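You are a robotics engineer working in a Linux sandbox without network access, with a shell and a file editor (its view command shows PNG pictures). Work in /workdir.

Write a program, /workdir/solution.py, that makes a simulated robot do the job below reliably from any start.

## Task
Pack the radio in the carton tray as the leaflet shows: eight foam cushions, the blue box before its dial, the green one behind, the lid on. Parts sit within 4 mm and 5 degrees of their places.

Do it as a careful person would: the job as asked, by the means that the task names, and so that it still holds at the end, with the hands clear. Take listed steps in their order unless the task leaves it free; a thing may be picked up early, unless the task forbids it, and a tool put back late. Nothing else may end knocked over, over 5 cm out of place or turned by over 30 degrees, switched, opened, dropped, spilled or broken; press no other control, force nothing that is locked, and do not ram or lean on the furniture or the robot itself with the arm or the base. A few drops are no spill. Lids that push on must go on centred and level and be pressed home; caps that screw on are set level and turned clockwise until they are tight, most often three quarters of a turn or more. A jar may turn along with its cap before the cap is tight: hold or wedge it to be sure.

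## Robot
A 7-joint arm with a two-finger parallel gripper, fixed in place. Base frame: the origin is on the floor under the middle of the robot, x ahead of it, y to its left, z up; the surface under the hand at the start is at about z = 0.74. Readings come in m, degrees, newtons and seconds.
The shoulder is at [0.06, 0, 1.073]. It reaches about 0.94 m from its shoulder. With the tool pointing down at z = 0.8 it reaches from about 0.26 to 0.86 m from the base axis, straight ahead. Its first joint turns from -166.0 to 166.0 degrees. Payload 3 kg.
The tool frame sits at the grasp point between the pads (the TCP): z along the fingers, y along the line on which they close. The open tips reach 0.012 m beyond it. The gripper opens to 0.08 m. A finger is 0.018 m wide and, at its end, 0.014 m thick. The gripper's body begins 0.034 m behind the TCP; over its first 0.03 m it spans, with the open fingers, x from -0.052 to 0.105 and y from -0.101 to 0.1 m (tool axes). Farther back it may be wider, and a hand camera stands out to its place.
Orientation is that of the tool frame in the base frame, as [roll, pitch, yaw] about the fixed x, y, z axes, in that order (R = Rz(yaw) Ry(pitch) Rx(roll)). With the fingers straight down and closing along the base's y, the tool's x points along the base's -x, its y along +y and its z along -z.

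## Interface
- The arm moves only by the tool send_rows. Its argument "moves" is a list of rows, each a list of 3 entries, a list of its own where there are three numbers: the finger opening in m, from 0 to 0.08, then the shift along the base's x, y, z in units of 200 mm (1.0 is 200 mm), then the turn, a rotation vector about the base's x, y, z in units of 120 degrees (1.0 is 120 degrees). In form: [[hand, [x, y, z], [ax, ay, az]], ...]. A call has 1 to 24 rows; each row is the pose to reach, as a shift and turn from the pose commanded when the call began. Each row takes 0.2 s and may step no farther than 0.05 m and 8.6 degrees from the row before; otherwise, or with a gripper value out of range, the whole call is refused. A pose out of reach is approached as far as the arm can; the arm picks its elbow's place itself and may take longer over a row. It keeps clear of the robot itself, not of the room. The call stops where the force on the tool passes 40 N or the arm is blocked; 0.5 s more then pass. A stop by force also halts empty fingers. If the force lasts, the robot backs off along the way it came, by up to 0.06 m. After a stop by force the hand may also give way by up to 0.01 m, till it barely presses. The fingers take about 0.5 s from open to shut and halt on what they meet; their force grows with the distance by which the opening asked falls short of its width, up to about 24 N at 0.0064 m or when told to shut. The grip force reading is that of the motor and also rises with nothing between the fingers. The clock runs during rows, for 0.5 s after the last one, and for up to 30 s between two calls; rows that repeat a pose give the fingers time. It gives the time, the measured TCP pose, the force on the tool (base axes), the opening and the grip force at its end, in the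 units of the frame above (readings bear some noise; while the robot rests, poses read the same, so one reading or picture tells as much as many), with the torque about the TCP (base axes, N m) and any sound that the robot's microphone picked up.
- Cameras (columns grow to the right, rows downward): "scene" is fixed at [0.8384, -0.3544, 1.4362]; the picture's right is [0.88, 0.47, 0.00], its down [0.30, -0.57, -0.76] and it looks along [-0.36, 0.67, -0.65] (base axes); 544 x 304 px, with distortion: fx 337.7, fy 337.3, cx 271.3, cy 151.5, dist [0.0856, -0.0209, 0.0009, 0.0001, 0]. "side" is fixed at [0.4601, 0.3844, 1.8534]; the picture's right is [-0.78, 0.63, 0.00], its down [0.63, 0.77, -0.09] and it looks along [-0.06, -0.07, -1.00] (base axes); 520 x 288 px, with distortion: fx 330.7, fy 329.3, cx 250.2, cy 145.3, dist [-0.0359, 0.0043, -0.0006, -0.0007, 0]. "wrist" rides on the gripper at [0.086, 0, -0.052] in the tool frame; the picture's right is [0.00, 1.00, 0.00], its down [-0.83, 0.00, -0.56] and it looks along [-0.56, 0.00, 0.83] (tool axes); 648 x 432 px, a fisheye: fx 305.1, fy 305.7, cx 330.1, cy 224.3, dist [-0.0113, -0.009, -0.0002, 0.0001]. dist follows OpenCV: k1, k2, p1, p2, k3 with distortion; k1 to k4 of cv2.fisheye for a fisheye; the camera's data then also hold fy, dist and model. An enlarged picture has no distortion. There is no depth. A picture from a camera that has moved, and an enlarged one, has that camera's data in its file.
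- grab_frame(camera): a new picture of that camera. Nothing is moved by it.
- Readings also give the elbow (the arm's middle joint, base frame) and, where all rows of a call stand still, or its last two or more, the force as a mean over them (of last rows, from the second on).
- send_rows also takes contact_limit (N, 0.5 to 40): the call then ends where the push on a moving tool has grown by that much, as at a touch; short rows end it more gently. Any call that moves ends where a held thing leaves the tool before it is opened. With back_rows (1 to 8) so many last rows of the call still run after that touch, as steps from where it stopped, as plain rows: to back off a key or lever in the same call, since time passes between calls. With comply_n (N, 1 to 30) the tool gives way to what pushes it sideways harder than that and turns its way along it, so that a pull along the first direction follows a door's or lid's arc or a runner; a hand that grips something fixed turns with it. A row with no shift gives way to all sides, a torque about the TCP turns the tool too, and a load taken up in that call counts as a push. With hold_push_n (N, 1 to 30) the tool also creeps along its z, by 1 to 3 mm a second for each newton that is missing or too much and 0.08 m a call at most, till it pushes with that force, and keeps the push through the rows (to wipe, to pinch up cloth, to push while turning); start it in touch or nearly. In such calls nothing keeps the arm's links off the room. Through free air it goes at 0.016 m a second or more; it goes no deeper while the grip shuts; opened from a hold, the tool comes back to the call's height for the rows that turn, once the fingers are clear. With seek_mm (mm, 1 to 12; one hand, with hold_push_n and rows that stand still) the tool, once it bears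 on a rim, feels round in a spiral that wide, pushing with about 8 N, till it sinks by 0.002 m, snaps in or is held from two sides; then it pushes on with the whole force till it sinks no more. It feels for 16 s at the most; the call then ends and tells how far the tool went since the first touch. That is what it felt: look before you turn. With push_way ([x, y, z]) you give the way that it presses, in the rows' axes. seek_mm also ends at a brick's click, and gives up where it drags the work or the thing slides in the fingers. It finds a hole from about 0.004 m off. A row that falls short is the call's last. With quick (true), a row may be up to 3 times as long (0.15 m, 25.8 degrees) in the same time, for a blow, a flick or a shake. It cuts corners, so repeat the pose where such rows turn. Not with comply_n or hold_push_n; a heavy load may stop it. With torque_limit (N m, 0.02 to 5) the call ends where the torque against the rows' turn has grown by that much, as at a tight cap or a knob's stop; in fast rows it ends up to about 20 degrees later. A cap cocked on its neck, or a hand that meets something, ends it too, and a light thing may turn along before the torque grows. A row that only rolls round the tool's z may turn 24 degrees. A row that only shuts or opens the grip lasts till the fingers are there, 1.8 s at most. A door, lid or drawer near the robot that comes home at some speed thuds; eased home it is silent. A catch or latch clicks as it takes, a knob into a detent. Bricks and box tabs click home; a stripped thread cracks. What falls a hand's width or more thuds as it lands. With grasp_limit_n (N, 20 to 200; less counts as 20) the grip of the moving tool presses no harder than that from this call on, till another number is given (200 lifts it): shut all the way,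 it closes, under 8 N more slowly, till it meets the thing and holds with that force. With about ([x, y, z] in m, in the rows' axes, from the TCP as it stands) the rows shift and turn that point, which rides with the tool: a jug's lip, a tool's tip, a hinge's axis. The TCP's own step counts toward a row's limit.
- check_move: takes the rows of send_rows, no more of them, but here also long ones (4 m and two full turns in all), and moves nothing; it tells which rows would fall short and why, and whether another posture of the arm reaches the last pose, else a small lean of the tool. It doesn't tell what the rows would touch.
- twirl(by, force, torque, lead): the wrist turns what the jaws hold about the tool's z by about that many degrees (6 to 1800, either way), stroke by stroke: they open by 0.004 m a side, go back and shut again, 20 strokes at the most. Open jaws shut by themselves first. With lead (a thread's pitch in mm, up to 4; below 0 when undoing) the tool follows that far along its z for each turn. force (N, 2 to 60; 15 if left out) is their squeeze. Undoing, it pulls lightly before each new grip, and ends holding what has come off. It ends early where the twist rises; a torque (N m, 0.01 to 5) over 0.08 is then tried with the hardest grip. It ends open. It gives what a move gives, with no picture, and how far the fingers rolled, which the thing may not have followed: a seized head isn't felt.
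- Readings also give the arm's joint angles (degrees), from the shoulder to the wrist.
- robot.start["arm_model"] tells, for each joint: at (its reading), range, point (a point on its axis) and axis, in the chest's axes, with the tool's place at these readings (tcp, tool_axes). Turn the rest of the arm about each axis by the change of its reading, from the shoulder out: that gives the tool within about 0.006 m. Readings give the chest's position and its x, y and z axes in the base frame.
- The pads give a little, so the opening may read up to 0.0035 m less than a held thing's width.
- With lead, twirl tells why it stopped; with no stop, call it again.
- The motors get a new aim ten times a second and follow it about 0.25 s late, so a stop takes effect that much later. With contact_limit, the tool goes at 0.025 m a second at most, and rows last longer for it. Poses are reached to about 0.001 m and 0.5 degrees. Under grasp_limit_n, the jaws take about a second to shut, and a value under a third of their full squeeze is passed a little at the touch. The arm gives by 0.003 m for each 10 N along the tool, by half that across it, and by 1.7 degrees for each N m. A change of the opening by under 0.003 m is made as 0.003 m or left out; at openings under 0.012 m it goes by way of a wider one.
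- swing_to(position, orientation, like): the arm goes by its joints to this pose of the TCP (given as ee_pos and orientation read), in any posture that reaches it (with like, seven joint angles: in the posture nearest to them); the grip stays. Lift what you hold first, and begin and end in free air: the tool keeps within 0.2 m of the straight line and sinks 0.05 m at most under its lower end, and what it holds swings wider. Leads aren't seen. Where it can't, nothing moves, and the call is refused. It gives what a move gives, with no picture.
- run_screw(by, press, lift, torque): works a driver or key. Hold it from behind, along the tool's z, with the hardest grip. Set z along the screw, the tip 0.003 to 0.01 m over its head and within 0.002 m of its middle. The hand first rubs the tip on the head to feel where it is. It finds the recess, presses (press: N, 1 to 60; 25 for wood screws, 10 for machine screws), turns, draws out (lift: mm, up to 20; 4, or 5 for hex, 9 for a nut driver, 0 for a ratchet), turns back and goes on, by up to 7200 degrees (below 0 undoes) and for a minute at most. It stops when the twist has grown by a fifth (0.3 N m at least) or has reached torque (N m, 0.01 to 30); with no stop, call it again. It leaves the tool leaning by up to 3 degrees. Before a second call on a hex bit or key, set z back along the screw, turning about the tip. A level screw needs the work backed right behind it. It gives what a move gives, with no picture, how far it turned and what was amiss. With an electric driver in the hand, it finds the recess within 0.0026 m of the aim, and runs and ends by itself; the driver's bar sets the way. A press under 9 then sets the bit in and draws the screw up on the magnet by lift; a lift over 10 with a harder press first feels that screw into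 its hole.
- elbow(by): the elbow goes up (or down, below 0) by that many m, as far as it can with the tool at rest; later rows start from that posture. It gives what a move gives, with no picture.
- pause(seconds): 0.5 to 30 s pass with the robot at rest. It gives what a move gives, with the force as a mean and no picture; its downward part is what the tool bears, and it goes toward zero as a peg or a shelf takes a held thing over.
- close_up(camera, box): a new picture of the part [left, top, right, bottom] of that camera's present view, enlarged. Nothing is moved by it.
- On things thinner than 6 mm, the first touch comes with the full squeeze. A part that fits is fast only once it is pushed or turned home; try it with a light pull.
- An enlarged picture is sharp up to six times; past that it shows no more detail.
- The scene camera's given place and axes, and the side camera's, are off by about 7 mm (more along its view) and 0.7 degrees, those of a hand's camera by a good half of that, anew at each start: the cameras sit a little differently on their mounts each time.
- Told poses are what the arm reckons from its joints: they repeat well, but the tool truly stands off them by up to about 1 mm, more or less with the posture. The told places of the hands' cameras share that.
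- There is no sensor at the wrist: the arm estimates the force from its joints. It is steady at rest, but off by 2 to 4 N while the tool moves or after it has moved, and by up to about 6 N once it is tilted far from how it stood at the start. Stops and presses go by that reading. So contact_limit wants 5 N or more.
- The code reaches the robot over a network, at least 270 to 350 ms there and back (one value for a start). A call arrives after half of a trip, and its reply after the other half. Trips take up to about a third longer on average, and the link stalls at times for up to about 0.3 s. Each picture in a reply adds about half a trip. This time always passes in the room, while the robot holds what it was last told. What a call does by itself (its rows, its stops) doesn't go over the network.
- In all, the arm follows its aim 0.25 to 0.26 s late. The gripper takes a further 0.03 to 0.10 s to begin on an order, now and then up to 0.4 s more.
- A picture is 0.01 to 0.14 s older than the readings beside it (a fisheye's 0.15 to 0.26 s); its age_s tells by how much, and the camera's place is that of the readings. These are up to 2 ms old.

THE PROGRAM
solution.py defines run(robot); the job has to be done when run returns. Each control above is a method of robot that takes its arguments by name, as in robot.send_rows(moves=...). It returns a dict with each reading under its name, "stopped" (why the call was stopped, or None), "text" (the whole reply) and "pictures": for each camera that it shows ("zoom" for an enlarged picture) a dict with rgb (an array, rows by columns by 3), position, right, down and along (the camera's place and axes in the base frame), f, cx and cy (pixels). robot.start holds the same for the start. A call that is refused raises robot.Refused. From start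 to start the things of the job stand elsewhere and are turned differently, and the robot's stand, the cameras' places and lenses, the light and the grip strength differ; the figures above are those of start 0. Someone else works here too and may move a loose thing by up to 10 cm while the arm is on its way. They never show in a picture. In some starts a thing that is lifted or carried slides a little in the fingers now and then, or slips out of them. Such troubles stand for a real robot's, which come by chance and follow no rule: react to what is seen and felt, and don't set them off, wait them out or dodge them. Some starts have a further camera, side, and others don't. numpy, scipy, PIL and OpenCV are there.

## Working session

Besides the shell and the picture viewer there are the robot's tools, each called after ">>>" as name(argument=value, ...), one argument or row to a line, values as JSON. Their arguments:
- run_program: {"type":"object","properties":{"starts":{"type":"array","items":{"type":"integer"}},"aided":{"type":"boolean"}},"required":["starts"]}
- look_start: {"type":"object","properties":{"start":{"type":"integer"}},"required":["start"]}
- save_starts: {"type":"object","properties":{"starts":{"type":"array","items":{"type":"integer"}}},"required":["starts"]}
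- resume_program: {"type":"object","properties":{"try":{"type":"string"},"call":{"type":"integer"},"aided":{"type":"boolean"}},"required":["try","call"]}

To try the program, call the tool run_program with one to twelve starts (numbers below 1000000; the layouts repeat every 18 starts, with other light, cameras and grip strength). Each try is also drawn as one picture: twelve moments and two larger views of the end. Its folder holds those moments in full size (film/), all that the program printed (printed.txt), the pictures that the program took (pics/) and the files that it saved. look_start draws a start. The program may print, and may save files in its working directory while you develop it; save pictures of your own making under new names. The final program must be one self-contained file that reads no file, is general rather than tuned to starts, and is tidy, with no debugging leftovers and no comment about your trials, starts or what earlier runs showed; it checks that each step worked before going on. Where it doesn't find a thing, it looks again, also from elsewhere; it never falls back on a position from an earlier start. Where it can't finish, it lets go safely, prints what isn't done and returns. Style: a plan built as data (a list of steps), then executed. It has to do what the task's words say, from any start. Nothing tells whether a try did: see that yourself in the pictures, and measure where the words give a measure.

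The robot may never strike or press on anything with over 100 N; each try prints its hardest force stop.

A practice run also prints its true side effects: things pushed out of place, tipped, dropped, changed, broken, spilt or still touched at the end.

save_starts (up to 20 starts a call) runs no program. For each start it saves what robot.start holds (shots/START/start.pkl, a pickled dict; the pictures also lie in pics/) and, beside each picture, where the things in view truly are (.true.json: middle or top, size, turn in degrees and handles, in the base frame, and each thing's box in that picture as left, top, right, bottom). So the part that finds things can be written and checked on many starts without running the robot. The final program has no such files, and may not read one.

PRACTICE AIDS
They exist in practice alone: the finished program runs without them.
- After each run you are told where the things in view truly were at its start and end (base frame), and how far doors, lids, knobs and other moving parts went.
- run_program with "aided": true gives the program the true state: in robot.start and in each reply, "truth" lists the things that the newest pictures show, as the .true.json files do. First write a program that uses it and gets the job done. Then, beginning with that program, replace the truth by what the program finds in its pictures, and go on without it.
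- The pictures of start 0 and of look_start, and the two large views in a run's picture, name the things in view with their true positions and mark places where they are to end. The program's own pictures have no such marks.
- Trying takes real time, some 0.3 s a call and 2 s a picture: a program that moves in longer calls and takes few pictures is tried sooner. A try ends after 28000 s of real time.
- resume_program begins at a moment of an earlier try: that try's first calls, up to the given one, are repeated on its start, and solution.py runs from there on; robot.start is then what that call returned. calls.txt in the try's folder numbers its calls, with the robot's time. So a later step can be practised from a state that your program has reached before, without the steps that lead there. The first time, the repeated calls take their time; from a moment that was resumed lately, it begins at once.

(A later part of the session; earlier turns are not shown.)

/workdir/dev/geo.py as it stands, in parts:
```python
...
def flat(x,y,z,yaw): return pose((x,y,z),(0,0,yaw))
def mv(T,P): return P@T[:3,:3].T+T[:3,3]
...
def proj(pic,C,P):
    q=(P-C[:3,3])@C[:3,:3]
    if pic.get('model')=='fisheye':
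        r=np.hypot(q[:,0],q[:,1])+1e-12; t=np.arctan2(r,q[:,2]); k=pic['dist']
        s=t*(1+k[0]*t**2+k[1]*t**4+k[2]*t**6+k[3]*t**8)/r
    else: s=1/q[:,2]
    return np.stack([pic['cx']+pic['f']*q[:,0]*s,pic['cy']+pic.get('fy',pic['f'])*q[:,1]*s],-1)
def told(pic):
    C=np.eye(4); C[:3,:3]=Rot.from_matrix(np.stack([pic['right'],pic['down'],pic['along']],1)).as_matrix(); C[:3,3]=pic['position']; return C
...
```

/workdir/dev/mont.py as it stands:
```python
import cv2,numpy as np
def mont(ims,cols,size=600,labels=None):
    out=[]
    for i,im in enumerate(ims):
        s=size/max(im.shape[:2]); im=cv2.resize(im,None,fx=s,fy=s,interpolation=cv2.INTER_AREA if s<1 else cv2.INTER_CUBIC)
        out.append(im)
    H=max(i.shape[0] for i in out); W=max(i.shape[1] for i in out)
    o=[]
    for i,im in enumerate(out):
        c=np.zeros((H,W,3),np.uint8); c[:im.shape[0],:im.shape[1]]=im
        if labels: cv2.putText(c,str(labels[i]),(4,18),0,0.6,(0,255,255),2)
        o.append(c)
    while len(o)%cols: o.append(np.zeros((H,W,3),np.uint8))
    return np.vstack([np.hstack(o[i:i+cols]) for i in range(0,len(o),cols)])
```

```bash
cd /workdir; cat runs/006_start0/printed.txt
```

```text
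start 2.6 [510. 381. 950.] err [ 0.3  0.1 -0.3] [-0.  -0.1  0.1] [0.7, 0.1, 0.2] 
hold 4.6 [510. 381. 950.] err [0.  0.2 0. ] [-0.  -0.2 -0. ] [0.5, 0.2, -0.2] 
x 5.8 [510.3 381.  950. ] err [-0.3  0.2  0. ] [-0.  -0.2 -0. ] [0.6, 0.3, -0.1] 
x 6.9 [510.6 381.  950. ] err [-0.6  0.2  0. ] [-0.  -0.2 -0. ] [0.6, 0.4, -0.2] 
x 8.0 [510.9 381.  950. ] err [-0.1  0.6 -0.1] [-0.  -0.2 -0. ] [0.6, 0.3, -0.5] 
x 9.1 [511.2 381.  950. ] err [ 0.   0.4 -0.3] [-0.  -0.2 -0. ] [0.7, 0.2, -0.5] 
x 10.1 [511.5 381.  950. ] err [-0.3  0.4 -0.3] [-0.  -0.2 -0. ] [0.8, 0.4, -0.5] 
x 11.2 [511.8 381.  950. ] err [-0.2 -0.4 -0.2] [-0.  -0.2 -0. ] [0.3, 0.3, 0.0] 
x 12.3 [512.1 381.  950. ] err [ 0.  -0.1 -0.1] [-0.  -0.2 -0. ] [0.8, -0.5, -0.8] 
x 13.3 [511.8 381.  950. ] err [0.2 0.  0. ] [-0.  -0.2 -0. ] [0.9, -0.5, -0.7] 
x 14.4 [511.5 381.  950. ] err [0.5 0.  0. ] [-0.  -0.2 -0. ] [0.7, -0.5, -0.8] 
x 15.5 [511.2 381.  950. ] err [ 0.  -0.4  0.1] [-0.  -0.2 -0. ] [1.0, 0.0, -0.8] 
x 16.6 [510.9 381.  950. ] err [-0.3  0.5  0. ] [-0.  -0.2 -0. ] [1.1, -0.4, -0.4] 
x 17.6 [510.6 381.  950. ] err [0.1 0.4 0. ] [-0.  -0.2 -0. ] [1.3, -0.7, -0.5] 
x 18.7 [510.3 381.  950. ] err [0.4 0.4 0. ] [-0.  -0.2 -0. ] [1.3, -0.5, -0.3] 
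x 19.9 [510. 381. 950.] err [-0.3  0.   0.3] [-0.  -0.2 -0. ] [0.9, 0.3, -0.3] 
x 20.9 [509.7 381.  950. ] err [ 0.  -0.1  0.2] [-0.  -0.2 -0. ] [1.1, 0.3, -0.4] 
x 22.0 [509.4 381.  950. ] err [ 0.3 -0.1  0.2] [-0.  -0.2 -0. ] [1.0, 0.3, -0.2] 
 23.1 [510. 381. 950.] err [-0.3 -0.1  0.2] [-0.  -0.2 -0. ] [1.0, 0.3, -0.2] 
down 0.04 0 {} 24.3 [510. 381. 900.] err [-0.1  0.3  0.3] [-0.  -0.2 -0. ] [-0.5, 0.7, 2.9] 
down2 25.5 [510. 381. 890.] err [-0.2  0.1 -0.1] [-0.  -0.2 -0. ] [-0.6, -0.7, 1.3] 
down3 26.5 [510. 381. 885.] err [-0.1  0.3 -0.2] [-0.  -0.2 -0. ] [-1.0, -0.4, 1.2] 
up 27.9 [510. 381. 950.] err [-0.6 -0.1  0. ] [ 0.  -0.1 -0. ] [0.3, -0.1, 0.9] 
down 0.01 0 {} 30.0 [510. 381. 900.] err [-0.1  0.2 -0.1] [-0.  0.  0.] [-0.5, 1.9, 3.2] 
down2 31.3 [510. 381. 890.] err [-0.2  0.3  0. ] [-0.  0.  0.] [1.1, 1.9, 3.6] 
down3 32.5 [510. 381. 885.] err [-0.2  0.4  0. ] [-0.  0.  0.] [0.3, 2.9, 2.2] 
up 33.8 [510. 381. 950.] err [-0.5  0.   0.6] [-0.  0.  0.] [-1.5, -0.5, 0.9] 
down 0.003 0 {} 38.1 [510. 381. 900.] err [-0.1  0.5 -0.3] [-0.  0.  0.] [-1.2, -0.5, 0.5] 
down2 39.8 [510. 381. 890.] err [-0.2  0.4 -0.2] [-0.  0.  0.] [-1.2, 0.4, 0.6] 
down3 41.1 [510. 381. 885.] err [0.  0.5 0.4] [-0.  0.  0.] [-1.0, -0.2, 1.1] 
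up 42.4 [510. 381. 950.] err [-0.5  0.  -0.2] [-0.  0.  0.] [-1.6, 0.8, -1.2] 
down 0.003 4 {} 47.5 [510. 381. 900.] err [-0.1  0.5 -0.1] [-0.  0.  0.] [0.0, 0.2, 2.1] 
down2 50.0 [510. 381. 890.] err [-0.3  0.6  0.5] [-0.  0.  0.] [-1.0, -0.4, 0.8] 
down3 52.2 [510. 381. 885.] err [-0.3  0.6  0.5] [-0.  0.  0.] [-1.2, 0.0, 1.4] 
up 53.4 [510. 381. 950.] err [-0.5  0.4  0.1] [-0.  0.  0.] [-1.2, -1.0, 0.9] 
down 0.005 0 {'contact_limit': 8} 56.5 [510. 381. 900.] err [-0.1  0.3  0.2] [-0.  0.  0.] [-0.9, -1.0, 1.9] 
down2 58.0 [510. 381. 890.] err [-0.2  0.3  0.2] [-0.  0.  0.] [-1.0, -1.0, 0.2] 
down3 59.1 [510. 381. 885.] err [0.  0.3 0.2] [-0.  0.  0.] [-0.8, -1.1, 0.8] 
up 60.4 [510. 381. 950.] err [-0.6 -0.2  0. ] [-0.  0.  0.] [-0.9, -0.5, 1.9] 
down 0.005 3 {'contact_limit': 8} 64.1 [510. 381. 900.] err [-0.2  0.1  0.1] [-0.  0.  0.] [0.3, -1.1, 0.9] 
down2 66.2 [510. 381. 890.] err [0.  0.2 0. ] [-0.  0.  0.] [-0.7, -0.1, 1.0] 
down3 67.8 [510. 381. 885.] err [0.1 0.2 0.2] [-0.  0.  0.] [-0.1, -0.6, 0.5] 
up 69.1 [510. 381. 950.] err [-0.4 -0.1  0.4] [-0.  0.  0.] [-0.4, 1.1, -0.1] 
yaw 70.2 [510. 381. 950.] err [-0.3  0.   0. ] [-0.   0.  -0.2] [-0.6, 1.1, 0.1] 
yaw 71.3 [510. 381. 950.] err [-0.3  0.   0.1] [-0.  -0.   0.2] [-0.5, 0.8, 0.4] 
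yaw 72.4 [510. 381. 950.] err [-0.3  0.   0.1] [-0.  -0.  -0.1] [-0.6, 0.6, 0.3] 
yaw 73.5 [510. 381. 950.] err [-0.3  0.   0.1] [-0.   0.  -0.3] [-0.6, 0.7, 0.3] 
yaw 74.5 [510. 381. 950.] err [-0.3  0.   0.1] [-0.  -0.  -0.1] [-0.6, 0.8, 0.4] 
yaw 75.6 [510. 381. 950.] err [-0.3  0.   0.1] [-0.   0.   0.1] [-0.6, 0.8, 0.4] 
yaw 76.7 [510. 381. 950.] err [-0.3  0.   0.1] [0.  0.  0.3] [-0.5, 0.7, 0.4] 
yaw 77.7 [510. 381. 950.] err [-0.3  0.   0.1] [-0. -0.  0.] [-0.1, 1.4, 0.5] 
roll 78.8 [510. 381. 950.] err [-0.3  0.   0.1] [0.1 0.2 0. ] [-0.1, 1.2, 0.4] 
roll 79.8 [510. 381. 950.] err [-0.5  0.2  0.1] [-0.3  0.1  0. ] [-0.2, 1.0, 0.8] 
roll 81.0 [510. 381. 950.] err [-0.4  0.1  0.1] [-0.2  0.3 -0. ] [0.0, 0.9, 0.8] 
roll 82.1 [510. 381. 950.] err [-0.4  0.1  0.2] [ 0.2 -0.   0. ] [-0.2, 0.8, 0.6] 
roll 83.2 [510. 381. 950.] err [-0.4  0.1  0.1] [ 0.1 -0.2 -0. ] [-0.4, 0.8, 0.7] 
roll 84.2 [510. 381. 950.] err [-0.4  0.1  0.1] [-0.3  0.1  0. ] [-0.1, 0.2, 1.2] 
roll 85.4 [510. 381. 950.] err [-0.3  0.1  0.2] [0.1 0.2 0.1] [0.5, 0.6, 0.6] 
roll 86.5 [510. 381. 950.] err [-0.3  0.   0.2] [-0. -0.  0.] [0.5, 0.2, 0.6] 
```

>>> save_starts(
  starts=[18,19,20,21,22,23,24,25,26,27,28,29,30,31,32,33,34,35],
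)

```text
shots/18: start.pkl, pics/000_scene.true.json, pics/000_wrist.true.json, pics/000_side.true.json
shots/19: start.pkl, pics/000_scene.true.json, pics/000_wrist.true.json, pics/000_side.true.json
shots/20: start.pkl, pics/000_scene.true.json, pics/000_wrist.true.json, pics/000_side.true.json
shots/21: start.pkl, pics/000_scene.true.json, pics/000_wrist.true.json, pics/000_side.true.json
shots/22: start.pkl, pics/000_scene.true.json, pics/000_wrist.true.json, pics/000_side.true.json
shots/23: start.pkl, pics/000_scene.true.json, pics/000_wrist.true.json, pics/000_side.true.json
shots/24: start.pkl, pics/000_scene.true.json, pics/000_wrist.true.json, pics/000_side.true.json
shots/25: start.pkl, pics/000_scene.true.json, pics/000_wrist.true.json, pics/000_side.true.json
shots/26: start.pkl, pics/000_scene.true.json, pics/000_wrist.true.json, pics/000_side.true.json
shots/27: start.pkl, pics/000_scene.true.json, pics/000_wrist.true.json, pics/000_side.true.json
shots/28: start.pkl, pics/000_scene.true.json, pics/000_wrist.true.json, pics/000_side.true.json
shots/29: start.pkl, pics/000_scene.true.json, pics/000_wrist.true.json, pics/000_side.true.json
shots/30: start.pkl, pics/000_scene.true.json, pics/000_wrist.true.json, pics/000_side.true.json
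shots/31: start.pkl, pics/000_scene.true.json, pics/000_wrist.true.json, pics/000_side.true.json
shots/32: start.pkl, pics/000_scene.true.json, pics/000_wrist.true.json, pics/000_side.true.json
shots/33: start.pkl, pics/000_scene.true.json, pics/000_wrist.true.json, pics/000_side.true.json
shots/34: start.pkl, pics/000_scene.true.json, pics/000_wrist.true.json, pics/000_side.true.json
shots/35: start.pkl, pics/000_scene.true.json, pics/000_wrist.true.json, pics/000_side.true.json
```

```bash
cd /workdir; df -h . | tail -1; du -sh runs; cat > dev/col.py <<'E'
import sys,json; sys.path.insert(0,'dev')
from geo import *; from mont import *
out={}
ims=[]
def truth(s):
    t={}
    for c in ('scene','wrist','side'):
        try: L=json.load(open(f'shots/{s}/pics/000_{c}.true.json'))['things']
        except FileNotFoundError: continue
        for x in L: t[(x['name'],tuple(x['centre']))]=x
    return list(t.values())
for s in range(36):
    d=pickle.load(open(f'shots/{s}/start.pkl','rb')); pic=d['pictures']['wrist']; C=told(pic)
    if s>=18: print(s,list(d['pictures']),[(x['centre'],x['yaw']) for x in truth(s) if 'tray' in x['name']],[(x['centre'],x['yaw']) for x in truth(s-18) if 'tray' in x['name']],pic['f'],pic['cx'],pic['rgb'].shape)
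    ims.append(pic['rgb'][...,::-1])
    for x in truth(s):
        n=x['name']; c=np.array(x['centre']); T=flat(c[0],c[1],0,np.radians(x['yaw']))
        P={'shallow carton tray':[0,0,.743],'foam cushion cap':[0,0,.805],'red table radio':[0.055,0.0,.839],'blue lead box':[0,0,.871],'green aerial box':[0,0,.871],'carton lid with a handle':[0.08,0,.775],'board for foam cushions':[0.,0.1,.749]}.get(n)
        if P is None or (n.startswith('foam') and x['tilt']==0): continue
        L=[(n,P)]+([('table',[0,0.12,.74]),('table',[0,-0.12,.74])] if 'tray' in n else [])
        for n,P in L:
            u=proj(pic,C,mv(T,np.array([P])))[0]
            if 5<u[1]<300 and np.hypot(u[0]-330,u[1]-224)<290:
                v=pic['rgb'][int(u[1])-1:int(u[1])+2,int(u[0])-1:int(u[0])+2].reshape(-1,3).mean(0)
                l=np.log(v+12); out.setdefault(n,[]).append([l[0]-l[1],l[2]-l[1],v.max()])
for n,v in out.items(): print(n,len(v),np.round(np.percentile(v,[3,15,50,85,97],axis=0).T,2).tolist())
cv2.imwrite('v/a.png',mont(ims,6,320,list(range(36))))
E
python3 dev/col.py
```

```text
/dev/vda        252G  1.6G   80G   2% /
92M	runs
18 ['scene', 'wrist', 'side'] [([0.51, 0.381, 0.757], 83.0)] [([0.51, 0.381, 0.757], 83.0)] 305.1 330.1 (432, 648, 3)
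19 ['scene', 'wrist', 'side'] [([0.516, 0.423, 0.757], -25.0)] [([0.516, 0.423, 0.757], -25.0)] 305.1 330.1 (432, 648, 3)
20 ['scene', 'wrist', 'side'] [([0.655, 0.389, 0.757], -29.0)] [([0.655, 0.389, 0.757], -29.0)] 305.1 330.1 (432, 648, 3)
21 ['scene', 'wrist', 'side'] [([0.475, 0.514, 0.757], -111.0)] [([0.475, 0.514, 0.757], -111.0)] 305.1 330.1 (432, 648, 3)
22 ['scene', 'wrist', 'side'] [([0.579, 0.498, 0.757], -44.0)] [([0.579, 0.498, 0.757], -44.0)] 305.1 330.1 (432, 648, 3)
23 ['scene', 'wrist', 'side'] [([0.569, 0.313, 0.757], -24.0)] [([0.569, 0.313, 0.757], -24.0)] 305.1 330.1 (432, 648, 3)
24 ['scene', 'wrist', 'side'] [([0.46, 0.366, 0.757], -88.0)] [([0.46, 0.366, 0.757], -88.0)] 305.1 330.1 (432, 648, 3)
25 ['scene', 'wrist', 'side'] [([0.612, 0.395, 0.757], 29.0)] [([0.612, 0.395, 0.757], 29.0)] 305.1 330.1 (432, 648, 3)
26 ['scene', 'wrist', 'side'] [([0.523, 0.368, 0.757], 124.0)] [([0.523, 0.368, 0.757], 124.0)] 305.1 330.1 (432, 648, 3)
27 ['scene', 'wrist', 'side'] [([0.617, 0.341, 0.757], 50.0)] [([0.617, 0.341, 0.757], 50.0)] 305.1 330.1 (432, 648, 3)
28 ['scene', 'wrist', 'side'] [([0.6, 0.341, 0.757], 85.0)] [([0.6, 0.341, 0.757], 85.0)] 305.1 330.1 (432, 648, 3)
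29 ['scene', 'wrist', 'side'] [([0.46, 0.465, 0.757], 106.0)] [([0.46, 0.465, 0.757], 106.0)] 305.1 330.1 (432, 648, 3)
30 ['scene', 'wrist', 'side'] [([0.493, 0.34, 0.757], -48.0)] [([0.493, 0.34, 0.757], -48.0)] 305.1 330.1 (432, 648, 3)
31 ['scene', 'wrist', 'side'] [([0.537, 0.369, 0.757], 61.0)] [([0.537, 0.369, 0.757], 61.0)] 305.1 330.1 (432, 648, 3)
32 ['scene', 'wrist', 'side'] [([0.512, 0.435, 0.757], 136.0)] [([0.512, 0.435, 0.757], 136.0)] 305.1 330.1 (432, 648, 3)
33 ['scene', 'wrist', 'side'] [([0.718, 0.01, 0.757], -72.0)] [([0.718, 0.01, 0.757], -72.0)] 305.1 330.1 (432, 648, 3)
34 ['scene', 'wrist', 'side'] [([0.633, 0.4, 0.757], -44.0)] [([0.633, 0.4, 0.757], -44.0)] 305.1 330.1 (432, 648, 3)
35 ['scene', 'wrist', 'side'] [([0.521, 0.489, 0.757], -9.0)] [([0.521, 0.489, 0.757], -9.0)] 305.1 330.1 (432, 648, 3)
shallow carton tray 22 [[0.12, 0.15, 0.17, 0.23, 0.26], [-0.41, -0.4, -0.32, -0.29, -0.27], [158.0, 180.48, 197.22, 228.24, 238.78]]
table 45 [[-0.3, -0.26, -0.19, -0.16, 0.11], [-0.29, -0.24, -0.17, -0.14, -0.11], [111.54, 127.47, 147.11, 182.44, 197.53]]
foam cushion cap 80 [[-0.03, -0.01, 0.0, 0.03, 0.03], [-0.05, -0.03, -0.01, 0.0, 0.01], [206.49, 221.19, 233.39, 254.44, 255.0]]
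red table radio 7 [[0.78, 0.82, 0.86, 0.94, 0.97], [-0.19, -0.17, -0.14, -0.11, -0.07], [180.07, 180.79, 190.78, 210.2, 222.04]]
board for foam cushions 19 [[-0.0, 0.01, 0.03, 0.05, 0.07], [-0.13, -0.1, -0.06, -0.03, -0.0], [131.07, 165.92, 185.56, 225.91, 239.14]]
```

View /workdir/v/a.png

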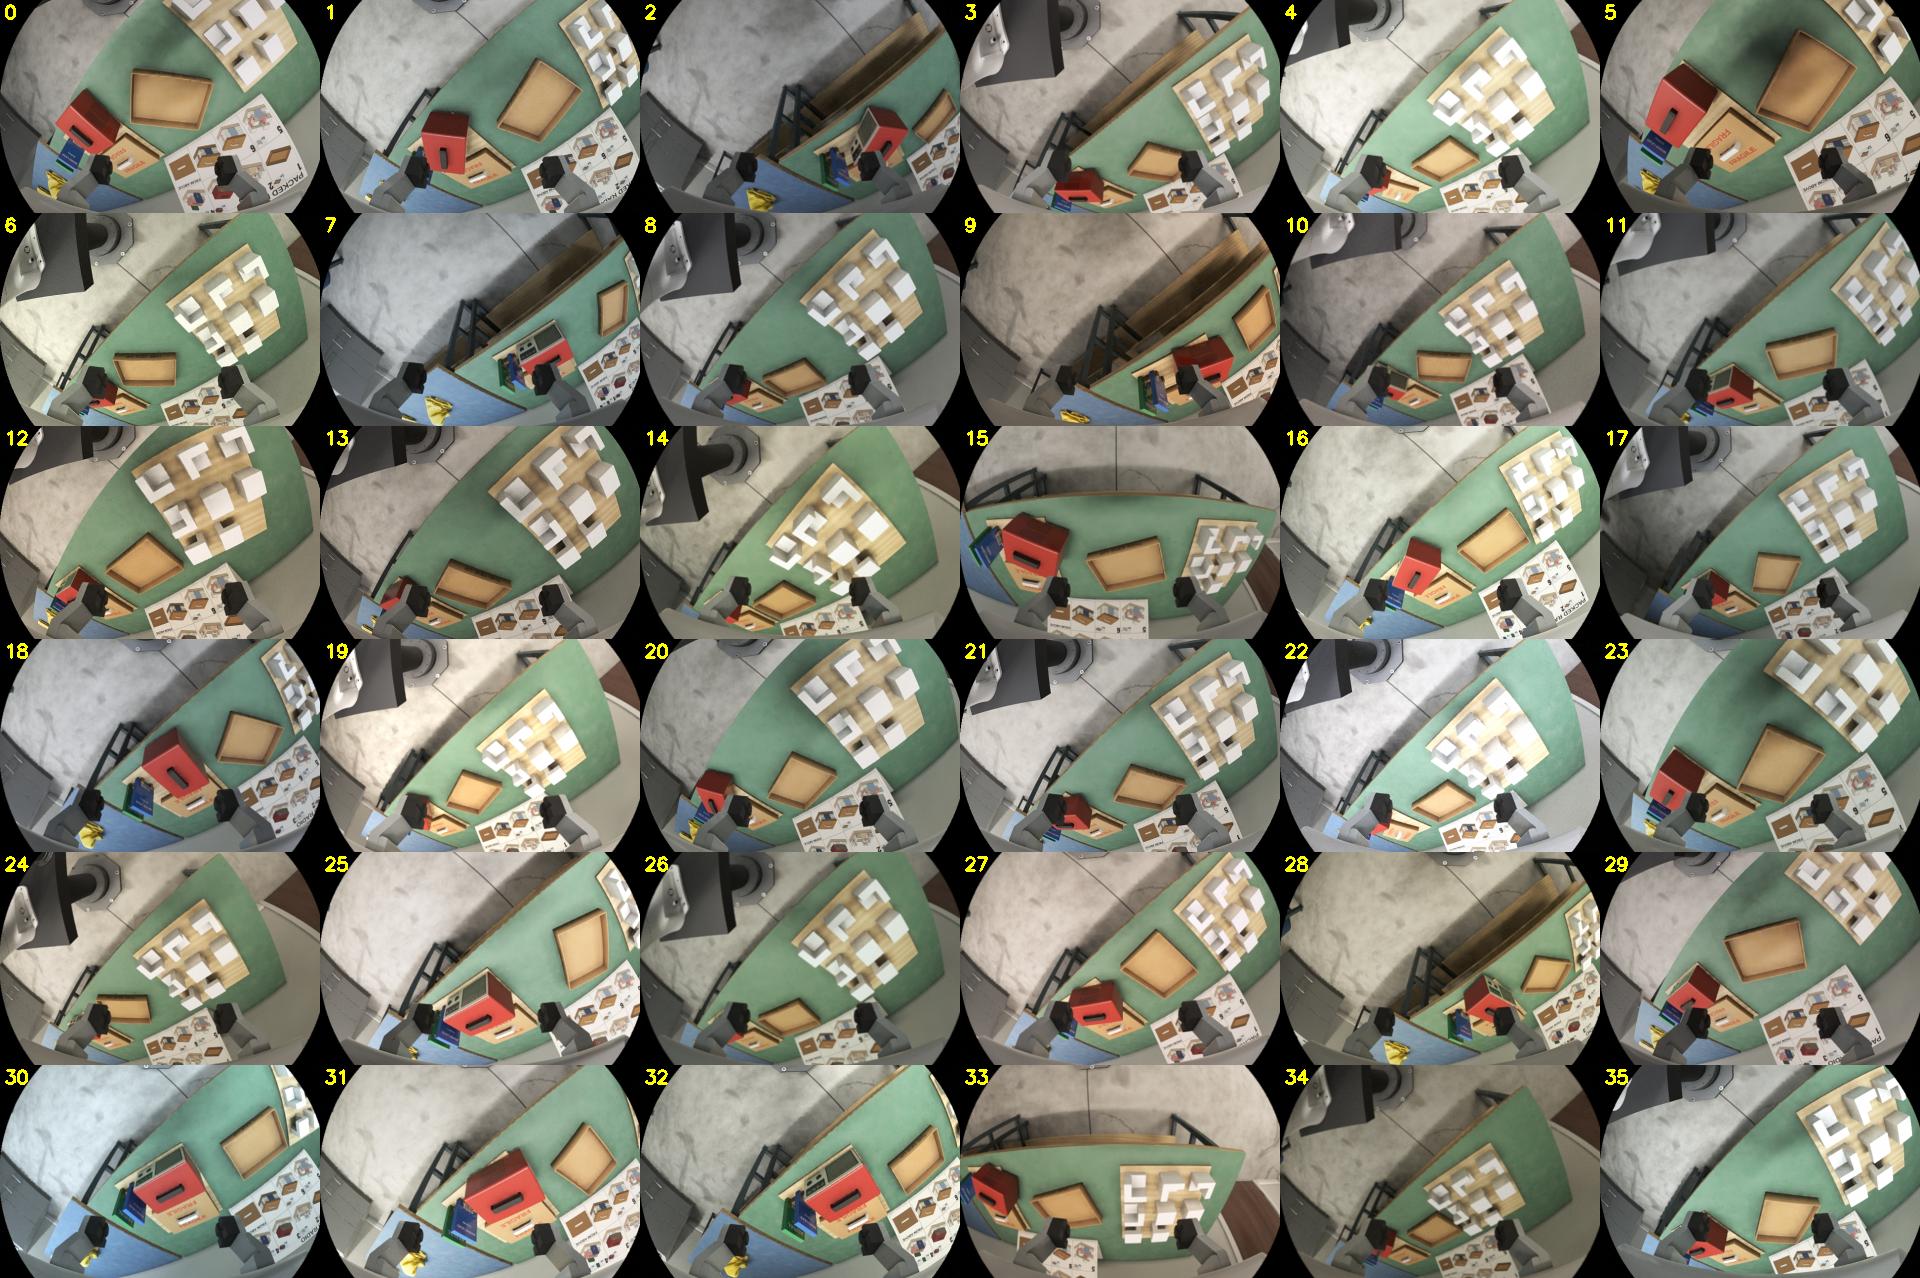

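```bash
cd /workdir; mkdir -p src; cat > src/10_base.py <<'E'
"""Packs the radio in its carton tray: cushions, radio, boxes, cushions, lid.

Every part is found in the wrist camera's pictures by fitting the edges of a block model to it.
Poses are 4 x 4 matrices; lengths are in metres and angles in radians.
"""
import itertools
from collections import namedtuple
from dataclasses import dataclass

import cv2
import numpy as np
from numpy.linalg import inv, norm
from scipy.spatial.transform import Rotation

MM = 0.001
DEG = np.pi / 180
TABLE_Z = 0.74


class Trouble(Exception):
    """A step can't be finished."""


# ---------------------------------------------------------------- geometry

def pose(shift=(0, 0, 0), turn=(0, 0, 0)):
    matrix = np.eye(4)
    matrix[:3, :3] = Rotation.from_rotvec(turn).as_matrix()
    matrix[:3, 3] = shift
    return matrix


def upright(x, y, z, yaw=0.0):
    return pose((x, y, z), (0, 0, yaw))


def raised(frame, height):
    return pose((0, 0, height)) @ frame


def apply(frame, points):
    return np.asarray(points) @ frame[:3, :3].T + frame[:3, 3]


def turn_of(frame):
    return Rotation.from_matrix(frame[:3, :3]).as_rotvec()


def yaw_of(frame):
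    return np.arctan2(frame[1, 0] - frame[0, 1], frame[0, 0] + frame[1, 1])


def lean_of(frame):
    return np.arccos(min(abs(frame[2, 2]), 1.0))


def wrap(angle, period=2 * np.pi):
    return (angle + period / 2) % period - period / 2


def unit(vectors):
    return vectors / (norm(vectors, axis=-1, keepdims=True) + 1e-12)


def block(x0, x1, y0, y1, z0, z1):
    """The lower and upper corner of a block whose bounds are given in millimetres."""
    return np.sort([[x0, y0, z0], [x1, y1, z1]], axis=0) * MM


def slab(length, width, z0, z1):
    return block(-length / 2, length / 2, -width / 2, width / 2, z0, z1)


def blocked(points, eye, blocks):
    """Tells for each point whether one of the blocks lies between it and the eye."""
    rays = (eye - points + 1e-9)[:, None]
    first = (blocks[:, 0] - points[:, None]) / rays
    second = (blocks[:, 1] - points[:, None]) / rays
    enter = np.minimum(first, second).max(axis=2)
    leave = np.maximum(first, second).min(axis=2)
    return ((leave > np.maximum(enter, 0)) & (enter < 1)).any(axis=1)


E
cat > src/40_arm.py <<'E'
# ---------------------------------------------------------------- the arm

SHOULDER = np.array([0.06, 0.0, 1.073])
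FINGERS_DOWN = np.diag([-1.0, 1.0, -1.0, 1.0])
WIDE_OPEN = 0.08


def tool_at(position, heading, pitch=0.0):
    """Fingers down, the camera looking along the heading; a pitch above zero lifts the camera's side."""
    return upright(*position, heading) @ FINGERS_DOWN @ pose(turn=(0, pitch, 0))


def bearing(position):
    return np.arctan2(position[1] - SHOULDER[1], position[0] - SHOULDER[0])


def wrist_turn(tool):
    """How far the last joint stands from the middle of its range."""
    return wrap(yaw_of(tool @ FINGERS_DOWN) - bearing(tool[:3, 3]) - 45 * DEG)


def reachable(tool):
    """Whether the arm gets there with a bent elbow and room left in the last joint."""
    flange = tool[:3, 3] - 0.207 * tool[:3, 2] - SHOULDER
    along = flange @ tool[:3, 2]
    stretch = np.hypot(along, norm(flange - along * tool[:3, 2]) - 0.088)
    return 0.24 < stretch < 0.705 and abs(wrist_turn(tool)) < 135 * DEG


def waypoints(start, goal, step):
    """Poses on the straight line to the goal, turning the way round that the last joint allows."""
    ends = []
    for tool in (start, goal):
        heading = wrist_turn(tool) + bearing(tool[:3, 3]) + 45 * DEG
        lean = turn_of(tool @ inv(tool_at((0, 0, 0), heading)))
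        ends.append(np.r_[tool[:3, 3], heading, lean])
    change = ends[1] - ends[0]
    count = int(max(norm(change[:3]) / step, (abs(change[3]) + norm(change[4:])) / (8 * DEG))) + 1
    return [pose(at[:3], at[4:]) @ tool_at((0, 0, 0), at[3]) for at in np.linspace(*ends, count + 1)[1:]]


class Arm:
    """Moves the tool to poses in the base frame.

    Rows count from the commanded pose, so that pose (aim) is kept here and checked against the readings.
    """

    def __init__(self, robot):
        self.robot = robot
        self.read(robot.start)
        self.aim = self.tool.copy()
        self.agreed = 1
        self.opening = WIDE_OPEN

    def read(self, reply):
        turn = Rotation.from_euler("xyz", reply["orientation"], degrees=True).as_rotvec()
        self.tool = pose(reply["ee_pos"], turn)
        self.width = reply["gripper_width"]
        self.force = np.array(reply["contact_force"])
        self.stopped = reply["stopped"]

    def send(self, poses, **options):
        rows = [[self.opening, ((to[:3, 3] - self.aim[:3, 3]) / 0.2).tolist(),
                 (turn_of(to @ inv(self.aim)) / (120 * DEG)).tolist()] for to in poses]
        self.read(self.robot.send_rows(moves=rows, **options))
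        self.aim = poses[-1].copy()
        if self.stopped or norm(self.tool[:3, 3] - self.aim[:3, 3]) > 6 * MM:
            self.aim, self.agreed = self.tool.copy(), 0
            return False
        return True

    def move(self, *goals, step=0.04, touch=None, free=True):
        """Goes through the goals, and ends early at a push of touch newtons. Tells whether it arrived."""
        poses = [self.aim]
        for goal in goals:
            poses += waypoints(poses[-1], goal, step) + [goal]
        options = {"contact_limit": touch} if touch else {}
        for first in range(1, len(poses), 20):
            if not self.send(poses[first:first + 20], **options):
                return False
        if free:
            self.agreed += 1
            share = max(1 / self.agreed, 0.1)
            shift = share * (self.tool[:3, 3] - self.aim[:3, 3])
            self.aim[:3, :3] = pose(turn=share * turn_of(self.tool @ inv(self.aim)))[:3, :3] @ self.aim[:3, :3]
            self.aim[:3, 3] += shift
        return True

    def set_fingers(self, opening):
        self.opening = float(opening)
        self.send([self.aim])


E
cat src/10_base.py src/40_arm.py > solution.py; cat >> solution.py <<'E'
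import pickle
def run(robot):
    arm=Arm(robot); out={}; truth={}
    def note(r):
        for x in r.get('truth') or []: truth[(x['name'],tuple(x['centre']))]=x
    def shot(n):
        r=robot.grab_frame(camera='wrist'); note(r); out[n]=dict(r['pictures']['wrist'],tool=arm.tool.copy(),w=arm.width,truth=r['truth'])
    def goto(T,z=1.0):
        a=arm.aim.copy(); b=T.copy(); z=max(z,T[2,3],a[2,3]); a[2,3]=b[2,3]=z
        if not arm.move(a,b,T): print('short',arm.stopped,T[:3,3],arm.tool[:3,3])
    note(robot.start)
    for az in (70,30,-10):
        a=az*DEG; goto(tool_at((0.06+0.58*np.cos(a),0.58*np.sin(a),1.12),a,12*DEG)); shot(f'sweep{az}')
    T=list(truth.values())
    tr=[x for x in T if 'tray' in x['name']][0]; c=np.array(tr['centre']); b=bearing(c)
    for i,(h,z,back) in enumerate(((-75,1.0,0.06),(45,1.02,0.06),(165,1.0,0.06),(105,0.92,0.0),(-15,0.92,0.0))):
        h=b+h*DEG; goto(tool_at((c[0]-back*np.cos(h),c[1]-back*np.sin(h),z),h),0.9); shot(f'cal{i}')
    caps=[x for x in T if 'foam cushion cap' in x['name']]
    for i,x in enumerate([x for x in caps if x['tilt']==0][:2]+[x for x in caps if x['tilt']][:1]+[x for x in T if any(k in x['name'] for k in ('red table','blue','lid'))]):
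        c=np.array(x['centre']); y=x['yaw']*DEG if not x['tilt'] else caps[0]['yaw']*DEG
        P=[tool_at((c[0],c[1],x['foot_top_z'][1]+0.07),y+k*np.pi/2,p*DEG) for p in (0,-15,15,-30,30) for k in ((0,1,2,3) if 'foam' in x['name'] else (0,2))]
        P=[p for p in P if reachable(p)]
        if P: goto(P[0],0.93); shot(f'hover{i}')
    out['truth']=list(truth.values()); out['start']={k:v for k,v in robot.start.items() if k!='pictures'}; out['startcam']=robot.start['pictures']['wrist']
    pickle.dump(out,open('set.pkl','wb'))
E
```

```text
(no output)
```

>>> run_program(
  starts=[0,19,22,2,7,15],
  aided=true,
)

```text
start 0: the program ran to its end; ended at 69 s after 31 calls; force stops 0; side effects: none; picture: runs/008_start0/film.png
truly, at the start (base frame, m): shallow carton tray middle [0.51, 0.381, 0.757], turned 83.0 degrees; foam cushion cap middle [0.125, 0.545, 0.777], turned -43.0 degrees; foam cushion cap middle [0.192, 0.483, 0.777], turned 47.0 degrees; foam cushion cap middle [0.26, 0.421, 0.777], turned 137.0 degrees; foam cushion cap middle [0.328, 0.494, 0.777], turned -133.0 degrees; foam cushion cap middle [0.26, 0.556, 0.777], turned 179.0 degrees; foam cushion cap middle [0.193, 0.619, 0.777], turned -87.0 degrees; foam cushion cap middle [0.328, 0.63, 0.777], turned 5.0 degrees; foam cushion cap middle [0.396, 0.567, 0.777], turned 91.0 degrees; red table radio middle [0.565, 0.143, 0.802], turned 37.0 degrees; blue lead box middle [0.682, 0.042, 0.811], turned 44.0 degrees; green aerial box middle [0.712, 0.01, 0.811], turned 44.0 degrees; carton lid with a handle middle [0.757, 0.224, 0.773], turned -46.0 degrees; board for foam cushions middle [0.274, 0.571, 0.744], turned -43.0 degrees; leaflet for the packed radio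 middle [0.694, 0.586, 0.873], turned -46.0 degrees
truly, at the end (base frame, m): shallow carton tray middle [0.51, 0.381, 0.757], turned 83.0 degrees; foam cushion cap middle [0.125, 0.545, 0.777], turned -43.0 degrees; foam cushion cap middle [0.192, 0.483, 0.777], turned 47.0 degrees; foam cushion cap middle [0.26, 0.421, 0.777], turned 137.0 degrees; foam cushion cap middle [0.328, 0.494, 0.777], turned -133.0 degrees; foam cushion cap middle [0.26, 0.556, 0.777], turned 179.0 degrees; foam cushion cap middle [0.193, 0.619, 0.777], turned -87.0 degrees; foam cushion cap middle [0.328, 0.63, 0.777], turned 5.0 degrees; foam cushion cap middle [0.396, 0.567, 0.777], turned 91.0 degrees; red table radio middle [0.565, 0.143, 0.802], turned 37.0 degrees; blue lead box middle [0.682, 0.042, 0.811], turned 44.0 degrees; green aerial box middle [0.712, 0.01, 0.811], turned 44.0 degrees; carton lid with a handle middle [0.757, 0.224, 0.773], turned -46.0 degrees; board for the radio middle [0.71, 0.165, 0.755], turned -46.0 degrees; leaflet for the packed radio middle [0.694, 0.586, 0.873], turned -46.0 degrees

start 19: the program ran to its end; ended at 72 s after 33 calls; force stops 0; side effects: none; picture: runs/008_start19/film.png
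truly, at the start (base frame, m): shallow carton tray middle [0.516, 0.423, 0.757], turned -25.0 degrees; foam cushion cap middle [0.172, 0.629, 0.777], turned -44.0 degrees; foam cushion cap middle [0.238, 0.565, 0.777], turned 46.0 degrees; foam cushion cap middle [0.305, 0.501, 0.777], turned 136.0 degrees; foam cushion cap middle [0.374, 0.573, 0.777], turned -134.0 degrees; foam cushion cap middle [0.308, 0.637, 0.777], turned 178.0 degrees; foam cushion cap middle [0.241, 0.701, 0.777], turned -88.0 degrees; foam cushion cap middle [0.377, 0.709, 0.777], turned 4.0 degrees; foam cushion cap middle [0.443, 0.645, 0.777], turned 90.0 degrees; red table radio middle [0.623, 0.172, 0.802], turned -7.0 degrees; blue lead box middle [0.715, 0.074, 0.811], turned 40.0 degrees; green aerial box middle [0.743, 0.041, 0.811], turned 40.0 degrees; carton lid with a handle middle [0.802, 0.251, 0.773], turned -50.0 degrees; board for foam cushions middle [0.322, 0.651, 0.744], turned -44.0 degrees
truly, at the end (base frame, m): shallow carton tray middle [0.516, 0.423, 0.757], turned -25.0 degrees; foam cushion cap middle [0.172, 0.629, 0.777], turned -44.0 degrees; foam cushion cap middle [0.238, 0.565, 0.777], turned 46.0 degrees; foam cushion cap middle [0.305, 0.501, 0.777], turned 136.0 degrees; foam cushion cap middle [0.374, 0.573, 0.777], turned -134.0 degrees; foam cushion cap middle [0.308, 0.637, 0.777], turned 178.0 degrees; foam cushion cap middle [0.241, 0.701, 0.777], turned -88.0 degrees; foam cushion cap middle [0.377, 0.709, 0.777], turned 4.0 degrees; foam cushion cap middle [0.443, 0.645, 0.777], turned 90.0 degrees; red table radio middle [0.623, 0.172, 0.802], turned -7.0 degrees; blue lead box middle [0.715, 0.074, 0.811], turned 40.0 degrees; green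 aerial box middle [0.743, 0.041, 0.811], turned 40.0 degrees; carton lid with a handle middle [0.802, 0.251, 0.773], turned -50.0 degrees; board for the radio middle [0.751, 0.195, 0.755], turned -50.0 degrees; leaflet for the packed radio middle [0.739, 0.64, 0.873], turned -45.0 degrees

start 22: the program ran to its end; ended at 71 s after 32 calls; force stops 0; side effects: none; picture: runs/008_start22/film.png
truly, at the start (base frame, m): shallow carton tray middle [0.579, 0.498, 0.757], turned -44.0 degrees; foam cushion cap middle [0.188, 0.628, 0.777], turned -41.0 degrees; foam cushion cap middle [0.257, 0.568, 0.777], turned 49.0 degrees; foam cushion cap middle [0.326, 0.507, 0.777], turned 139.0 degrees; foam cushion cap middle [0.392, 0.582, 0.777], turned -131.0 degrees; foam cushion cap middle [0.323, 0.643, 0.777], turned -179.0 degrees; foam cushion cap middle [0.254, 0.703, 0.777], turned -85.0 degrees; foam cushion cap middle [0.389, 0.718, 0.777], turned 7.0 degrees; foam cushion cap middle [0.458, 0.657, 0.777], turned 93.0 degrees; red table radio middle [0.681, 0.18, 0.802], turned 132.0 degrees; blue lead box middle [0.76, 0.109, 0.811], turned 47.0 degrees; green aerial box middle [0.792, 0.079, 0.811], turned 47.0 degrees; carton lid with a handle middle [0.859, 0.262, 0.773], turned -26.0 degrees; board for foam cushions middle [0.336, 0.658, 0.744], turned -41.0 degrees
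truly, at the end (base frame, m): shallow carton tray middle [0.579, 0.498, 0.757], turned -44.0 degrees; foam cushion cap middle [0.188, 0.628, 0.777], turned -41.0 degrees; foam cushion cap middle [0.257, 0.568, 0.777], turned 49.0 degrees; foam cushion cap middle [0.326, 0.507, 0.777], turned 139.0 degrees; foam cushion cap middle [0.392, 0.582, 0.777], turned -131.0 degrees; foam cushion cap middle [0.323, 0.643, 0.777], turned -179.0 degrees; foam cushion cap middle [0.254, 0.703, 0.777], turned -85.0 degrees; foam cushion cap middle [0.389, 0.718, 0.777], turned 7.0 degrees; foam cushion cap middle [0.458, 0.657, 0.777], turned 93.0 degrees; red table radio middle [0.681, 0.18, 0.802], turned 132.0 degrees; blue lead box middle [0.76, 0.109, 0.811], turned 47.0 degrees; green aerial box middle [0.792, 0.079, 0.811], turned 47.0 degrees; carton lid with a handle middle [0.859, 0.262, 0.773], turned -26.0 degrees; board for the radio middle [0.781, 0.234, 0.755], turned -43.0 degrees; leaflet for the packed radio middle [0.741, 0.691, 0.873], turned -45.0 degrees

start 2: the program ran to its end; ended at 75 s after 35 calls; force stops 0; side effects: none; picture: runs/008_start2/film.png
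truly, at the start (base frame, m): shallow carton tray middle [0.655, 0.389, 0.757], turned -29.0 degrees; foam cushion cap middle [0.236, 0.566, 0.777], turned -48.0 degrees; foam cushion cap middle [0.298, 0.498, 0.777], turned 42.0 degrees; foam cushion cap middle [0.36, 0.43, 0.777], turned 132.0 degrees; foam cushion cap middle [0.434, 0.497, 0.777], turned -138.0 degrees; foam cushion cap middle [0.372, 0.565, 0.777], turned 174.0 degrees; foam cushion cap middle [0.31, 0.633, 0.777], turned -92.0 degrees; foam cushion cap middle [0.445, 0.633, 0.777], turned 0.0 degrees; foam cushion cap middle [0.507, 0.565, 0.777], turned 87.0 degrees; red table radio middle [0.693, 0.085, 0.802], turned -11.0 degrees; blue lead box middle [0.794, -0.016, 0.811], turned 43.0 degrees; green aerial box middle [0.824, -0.049, 0.811], turned 43.0 degrees; carton lid with a handle middle [0.873, 0.164, 0.773], turned -47.0 degrees
truly, at the end (base frame, m): shallow carton tray middle [0.655, 0.389, 0.757], turned -29.0 degrees; foam cushion cap middle [0.236, 0.566, 0.777], turned -48.0 degrees; foam cushion cap middle [0.298, 0.498, 0.777], turned 42.0 degrees; foam cushion cap middle [0.36, 0.43, 0.777], turned 132.0 degrees; foam cushion cap middle [0.434, 0.497, 0.777], turned -138.0 degrees; foam cushion cap middle [0.372, 0.565, 0.777], turned 174.0 degrees; foam cushion cap middle [0.31, 0.633, 0.777], turned -92.0 degrees; foam cushion cap middle [0.445, 0.633, 0.777], turned 0.0 degrees; foam cushion cap middle [0.507, 0.565, 0.777], turned 87.0 degrees; red table radio middle [0.693, 0.085, 0.802], turned -11.0 degrees; blue lead box middle [0.794, -0.016, 0.811], turned 43.0 degrees; green aerial box middle [0.824, -0.049, 0.811], turned 43.0 degrees; carton lid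 with a handle middle [0.873, 0.164, 0.773], turned -47.0 degrees; board for the radio middle [0.824, 0.106, 0.755], turned -47.0 degrees; leaflet for the packed radio middle [0.814, 0.564, 0.873], turned -44.0 degrees

start 7: the program ran to its end; ended at 70 s after 32 calls; force stops 0; side effects: none; picture: runs/008_start7/film.png
truly, at the start (base frame, m): shallow carton tray middle [0.612, 0.395, 0.757], turned 29.0 degrees; foam cushion cap middle [0.258, 0.552, 0.777], turned -37.0 degrees; foam cushion cap middle [0.332, 0.496, 0.777], turned 53.0 degrees; foam cushion cap middle [0.405, 0.441, 0.777], turned 143.0 degrees; foam cushion cap middle [0.465, 0.52, 0.777], turned -127.0 degrees; foam cushion cap middle [0.392, 0.576, 0.777], turned -175.0 degrees; foam cushion cap middle [0.319, 0.631, 0.777], turned -81.0 degrees; foam cushion cap middle [0.452, 0.655, 0.777], turned 11.0 degrees; foam cushion cap middle [0.526, 0.6, 0.777], turned 97.0 degrees; red table radio middle [0.766, 0.1, 0.802], turned -50.0 degrees; blue lead box middle [0.842, 0.01, 0.811], turned 40.0 degrees; green aerial box middle [0.87, -0.024, 0.811], turned 40.0 degrees; carton lid with a handle middle [0.927, 0.187, 0.773], turned -50.0 degrees
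truly, at the end (base frame, m): shallow carton tray middle [0.612, 0.395, 0.757], turned 29.0 degrees; foam cushion cap middle [0.258, 0.552, 0.777], turned -37.0 degrees; foam cushion cap middle [0.332, 0.496, 0.777], turned 53.0 degrees; foam cushion cap middle [0.405, 0.441, 0.777], turned 143.0 degrees; foam cushion cap middle [0.465, 0.52, 0.777], turned -127.0 degrees; foam cushion cap middle [0.392, 0.576, 0.777], turned -175.0 degrees; foam cushion cap middle [0.319, 0.631, 0.777], turned -81.0 degrees; foam cushion cap middle [0.452, 0.655, 0.777], turned 11.0 degrees; foam cushion cap middle [0.526, 0.6, 0.777], turned 97.0 degrees; red table radio middle [0.766, 0.1, 0.802], turned -50.0 degrees; blue lead box middle [0.842, 0.01, 0.811], turned 40.0 degrees; green aerial box middle [0.87, -0.024, 0.811], turned 40.0 degrees; carton lid with a handle middle [0.927, 0.187, 0.773], turned -50.0 degrees; board for the radio middle [0.877, 0.131, 0.755], turned -50.0 degrees

start 15: the program ran to its end; ended at 71 s after 33 calls; force stops 0; side effects: none; picture: runs/008_start15/film.png
truly, at the start (base frame, m): shallow carton tray middle [0.718, 0.01, 0.757], turned -72.0 degrees; foam cushion cap middle [0.599, 0.414, 0.777], turned -89.0 degrees; foam cushion cap middle [0.601, 0.322, 0.777], turned 1.0 degrees; foam cushion cap middle [0.602, 0.23, 0.777], turned 91.0 degrees; foam cushion cap middle [0.702, 0.232, 0.777], turned -179.0 degrees; foam cushion cap middle [0.701, 0.324, 0.777], turned 133.0 degrees; foam cushion cap middle [0.699, 0.416, 0.777], turned -133.0 degrees; foam cushion cap middle [0.801, 0.325, 0.777], turned -41.0 degrees; foam cushion cap middle [0.802, 0.233, 0.777], turned 45.0 degrees; red table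 radio middle [0.613, -0.24, 0.802], turned 66.0 degrees; blue lead box middle [0.607, -0.414, 0.811], turned -2.0 degrees; green aerial box middle [0.606, -0.458, 0.811], turned -2.0 degrees; carton lid with a handle middle [0.789, -0.34, 0.773], turned -92.0 degrees
truly, at the end (base frame, m): shallow carton tray middle [0.718, 0.01, 0.757], turned -72.0 degrees; foam cushion cap middle [0.599, 0.414, 0.777], turned -89.0 degrees; foam cushion cap middle [0.601, 0.322, 0.777], turned 1.0 degrees; foam cushion cap middle [0.602, 0.23, 0.777], turned 91.0 degrees; foam cushion cap middle [0.702, 0.232, 0.777], turned -179.0 degrees; foam cushion cap middle [0.701, 0.324, 0.777], turned 133.0 degrees; foam cushion cap middle [0.699, 0.416, 0.777], turned -133.0 degrees; foam cushion cap middle [0.801, 0.325, 0.777], turned -41.0 degrees; foam cushion cap middle [0.802, 0.233, 0.777], turned 45.0 degrees; red table radio middle [0.613, -0.24, 0.802], turned 66.0 degrees; blue lead box middle [0.607, -0.414, 0.811], turned -2.0 degrees; green aerial box middle [0.606, -0.458, 0.811], turned -2.0 degrees; carton lid with a handle middle [0.789, -0.34, 0.773], turned -92.0 degrees; board for the radio middle [0.714, -0.347, 0.755], turned -92.0 degrees; leaflet for the packed radio middle [1.015, -0.116, 0.873], turned -89.0 degrees
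```

```bash
cd /workdir; ls runs; cat runs/00[7-9]*/printed.txt runs/01*/printed.txt
```

```text
002_start0
003_start0
004_start0
005_start0
006_start0
008_start0
008_start15
008_start19
008_start2
008_start22
008_start7cat: 'runs/01*/printed.txt': No such file or directory
```

```bash
cd /workdir; ls src dev; python3 -c "
import pickle,sys; sys.path.insert(0,'dev')
from mont import *
d=pickle.load(open('runs/008_start22/set.pkl','rb'))
ks=['sweep70','sweep30','sweep-10','cal0','cal3','hover0','hover2','hover3','hover4']
cv2.imwrite(f'v/a.png',mont([d[k]['rgb'][...,::-1] for k in ks],3,600,ks))
import numpy as np
from scipy.spatial.transform import Rotation as R
for s in (0,19,22,2,7,15):
    d=pickle.load(open(f'runs/008_start{s}/set.pkl','rb')); M=[]
    for k,p in d.items():
        if isinstance(p,dict) and 'tool' in p:
            C=np.eye(4); C[:3]=np.stack([p['right'],p['down'],p['along'],p['position']],1); M.append(np.linalg.inv(p['tool'])@C)
    M=np.array(M); print(s,np.round(np.median(M,0)[:3,3]*1e3,2),np.round(M.std(0)[:3,3]*1e3,2),np.round(np.median(M,0)[:3,2],4),np.round(np.median(M,0)[:3,0],4))
"
```

```text
dev:
col.py
geo.py
m2.py
measure.py
mini.py
mont.py
par.pkl
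par2.pkl

src:
10_base.py
40_arm.py
0 [ 85.73  -0.16 -51.42] [0.46 0.54 0.21] [-5.624e-01 -4.000e-04  8.269e-01] [6.e-04 1.e+00 6.e-04]
19 [ 86.72   0.1  -51.51] [0.3  0.38 0.22] [-0.5625 -0.001   0.8268] [-0.0018  1.     -0.    ]
22 [ 86.01   0.34 -51.38] [0.37 0.56 0.18] [-5.630e-01 -5.000e-04  8.265e-01] [-9.e-04  1.e+00  0.e+00]
2 [ 8.591e+01  3.000e-02 -5.162e+01] [0.35 0.39 0.15] [-5.619e-01  2.000e-04  8.272e-01] [8.e-04 1.e+00 3.e-04]
7 [ 86.67   0.33 -51.49] [0.24 0.28 0.24] [-5.619e-01  3.000e-04  8.271e-01] [ 5.e-04  1.e+00 -0.e+00]
15 [ 86.63  -0.58 -51.4 ] [0.52 0.53 0.18] [-5.628e-01 -6.000e-04  8.266e-01] [-7.e-04  1.e+00 -2.e-04]
```

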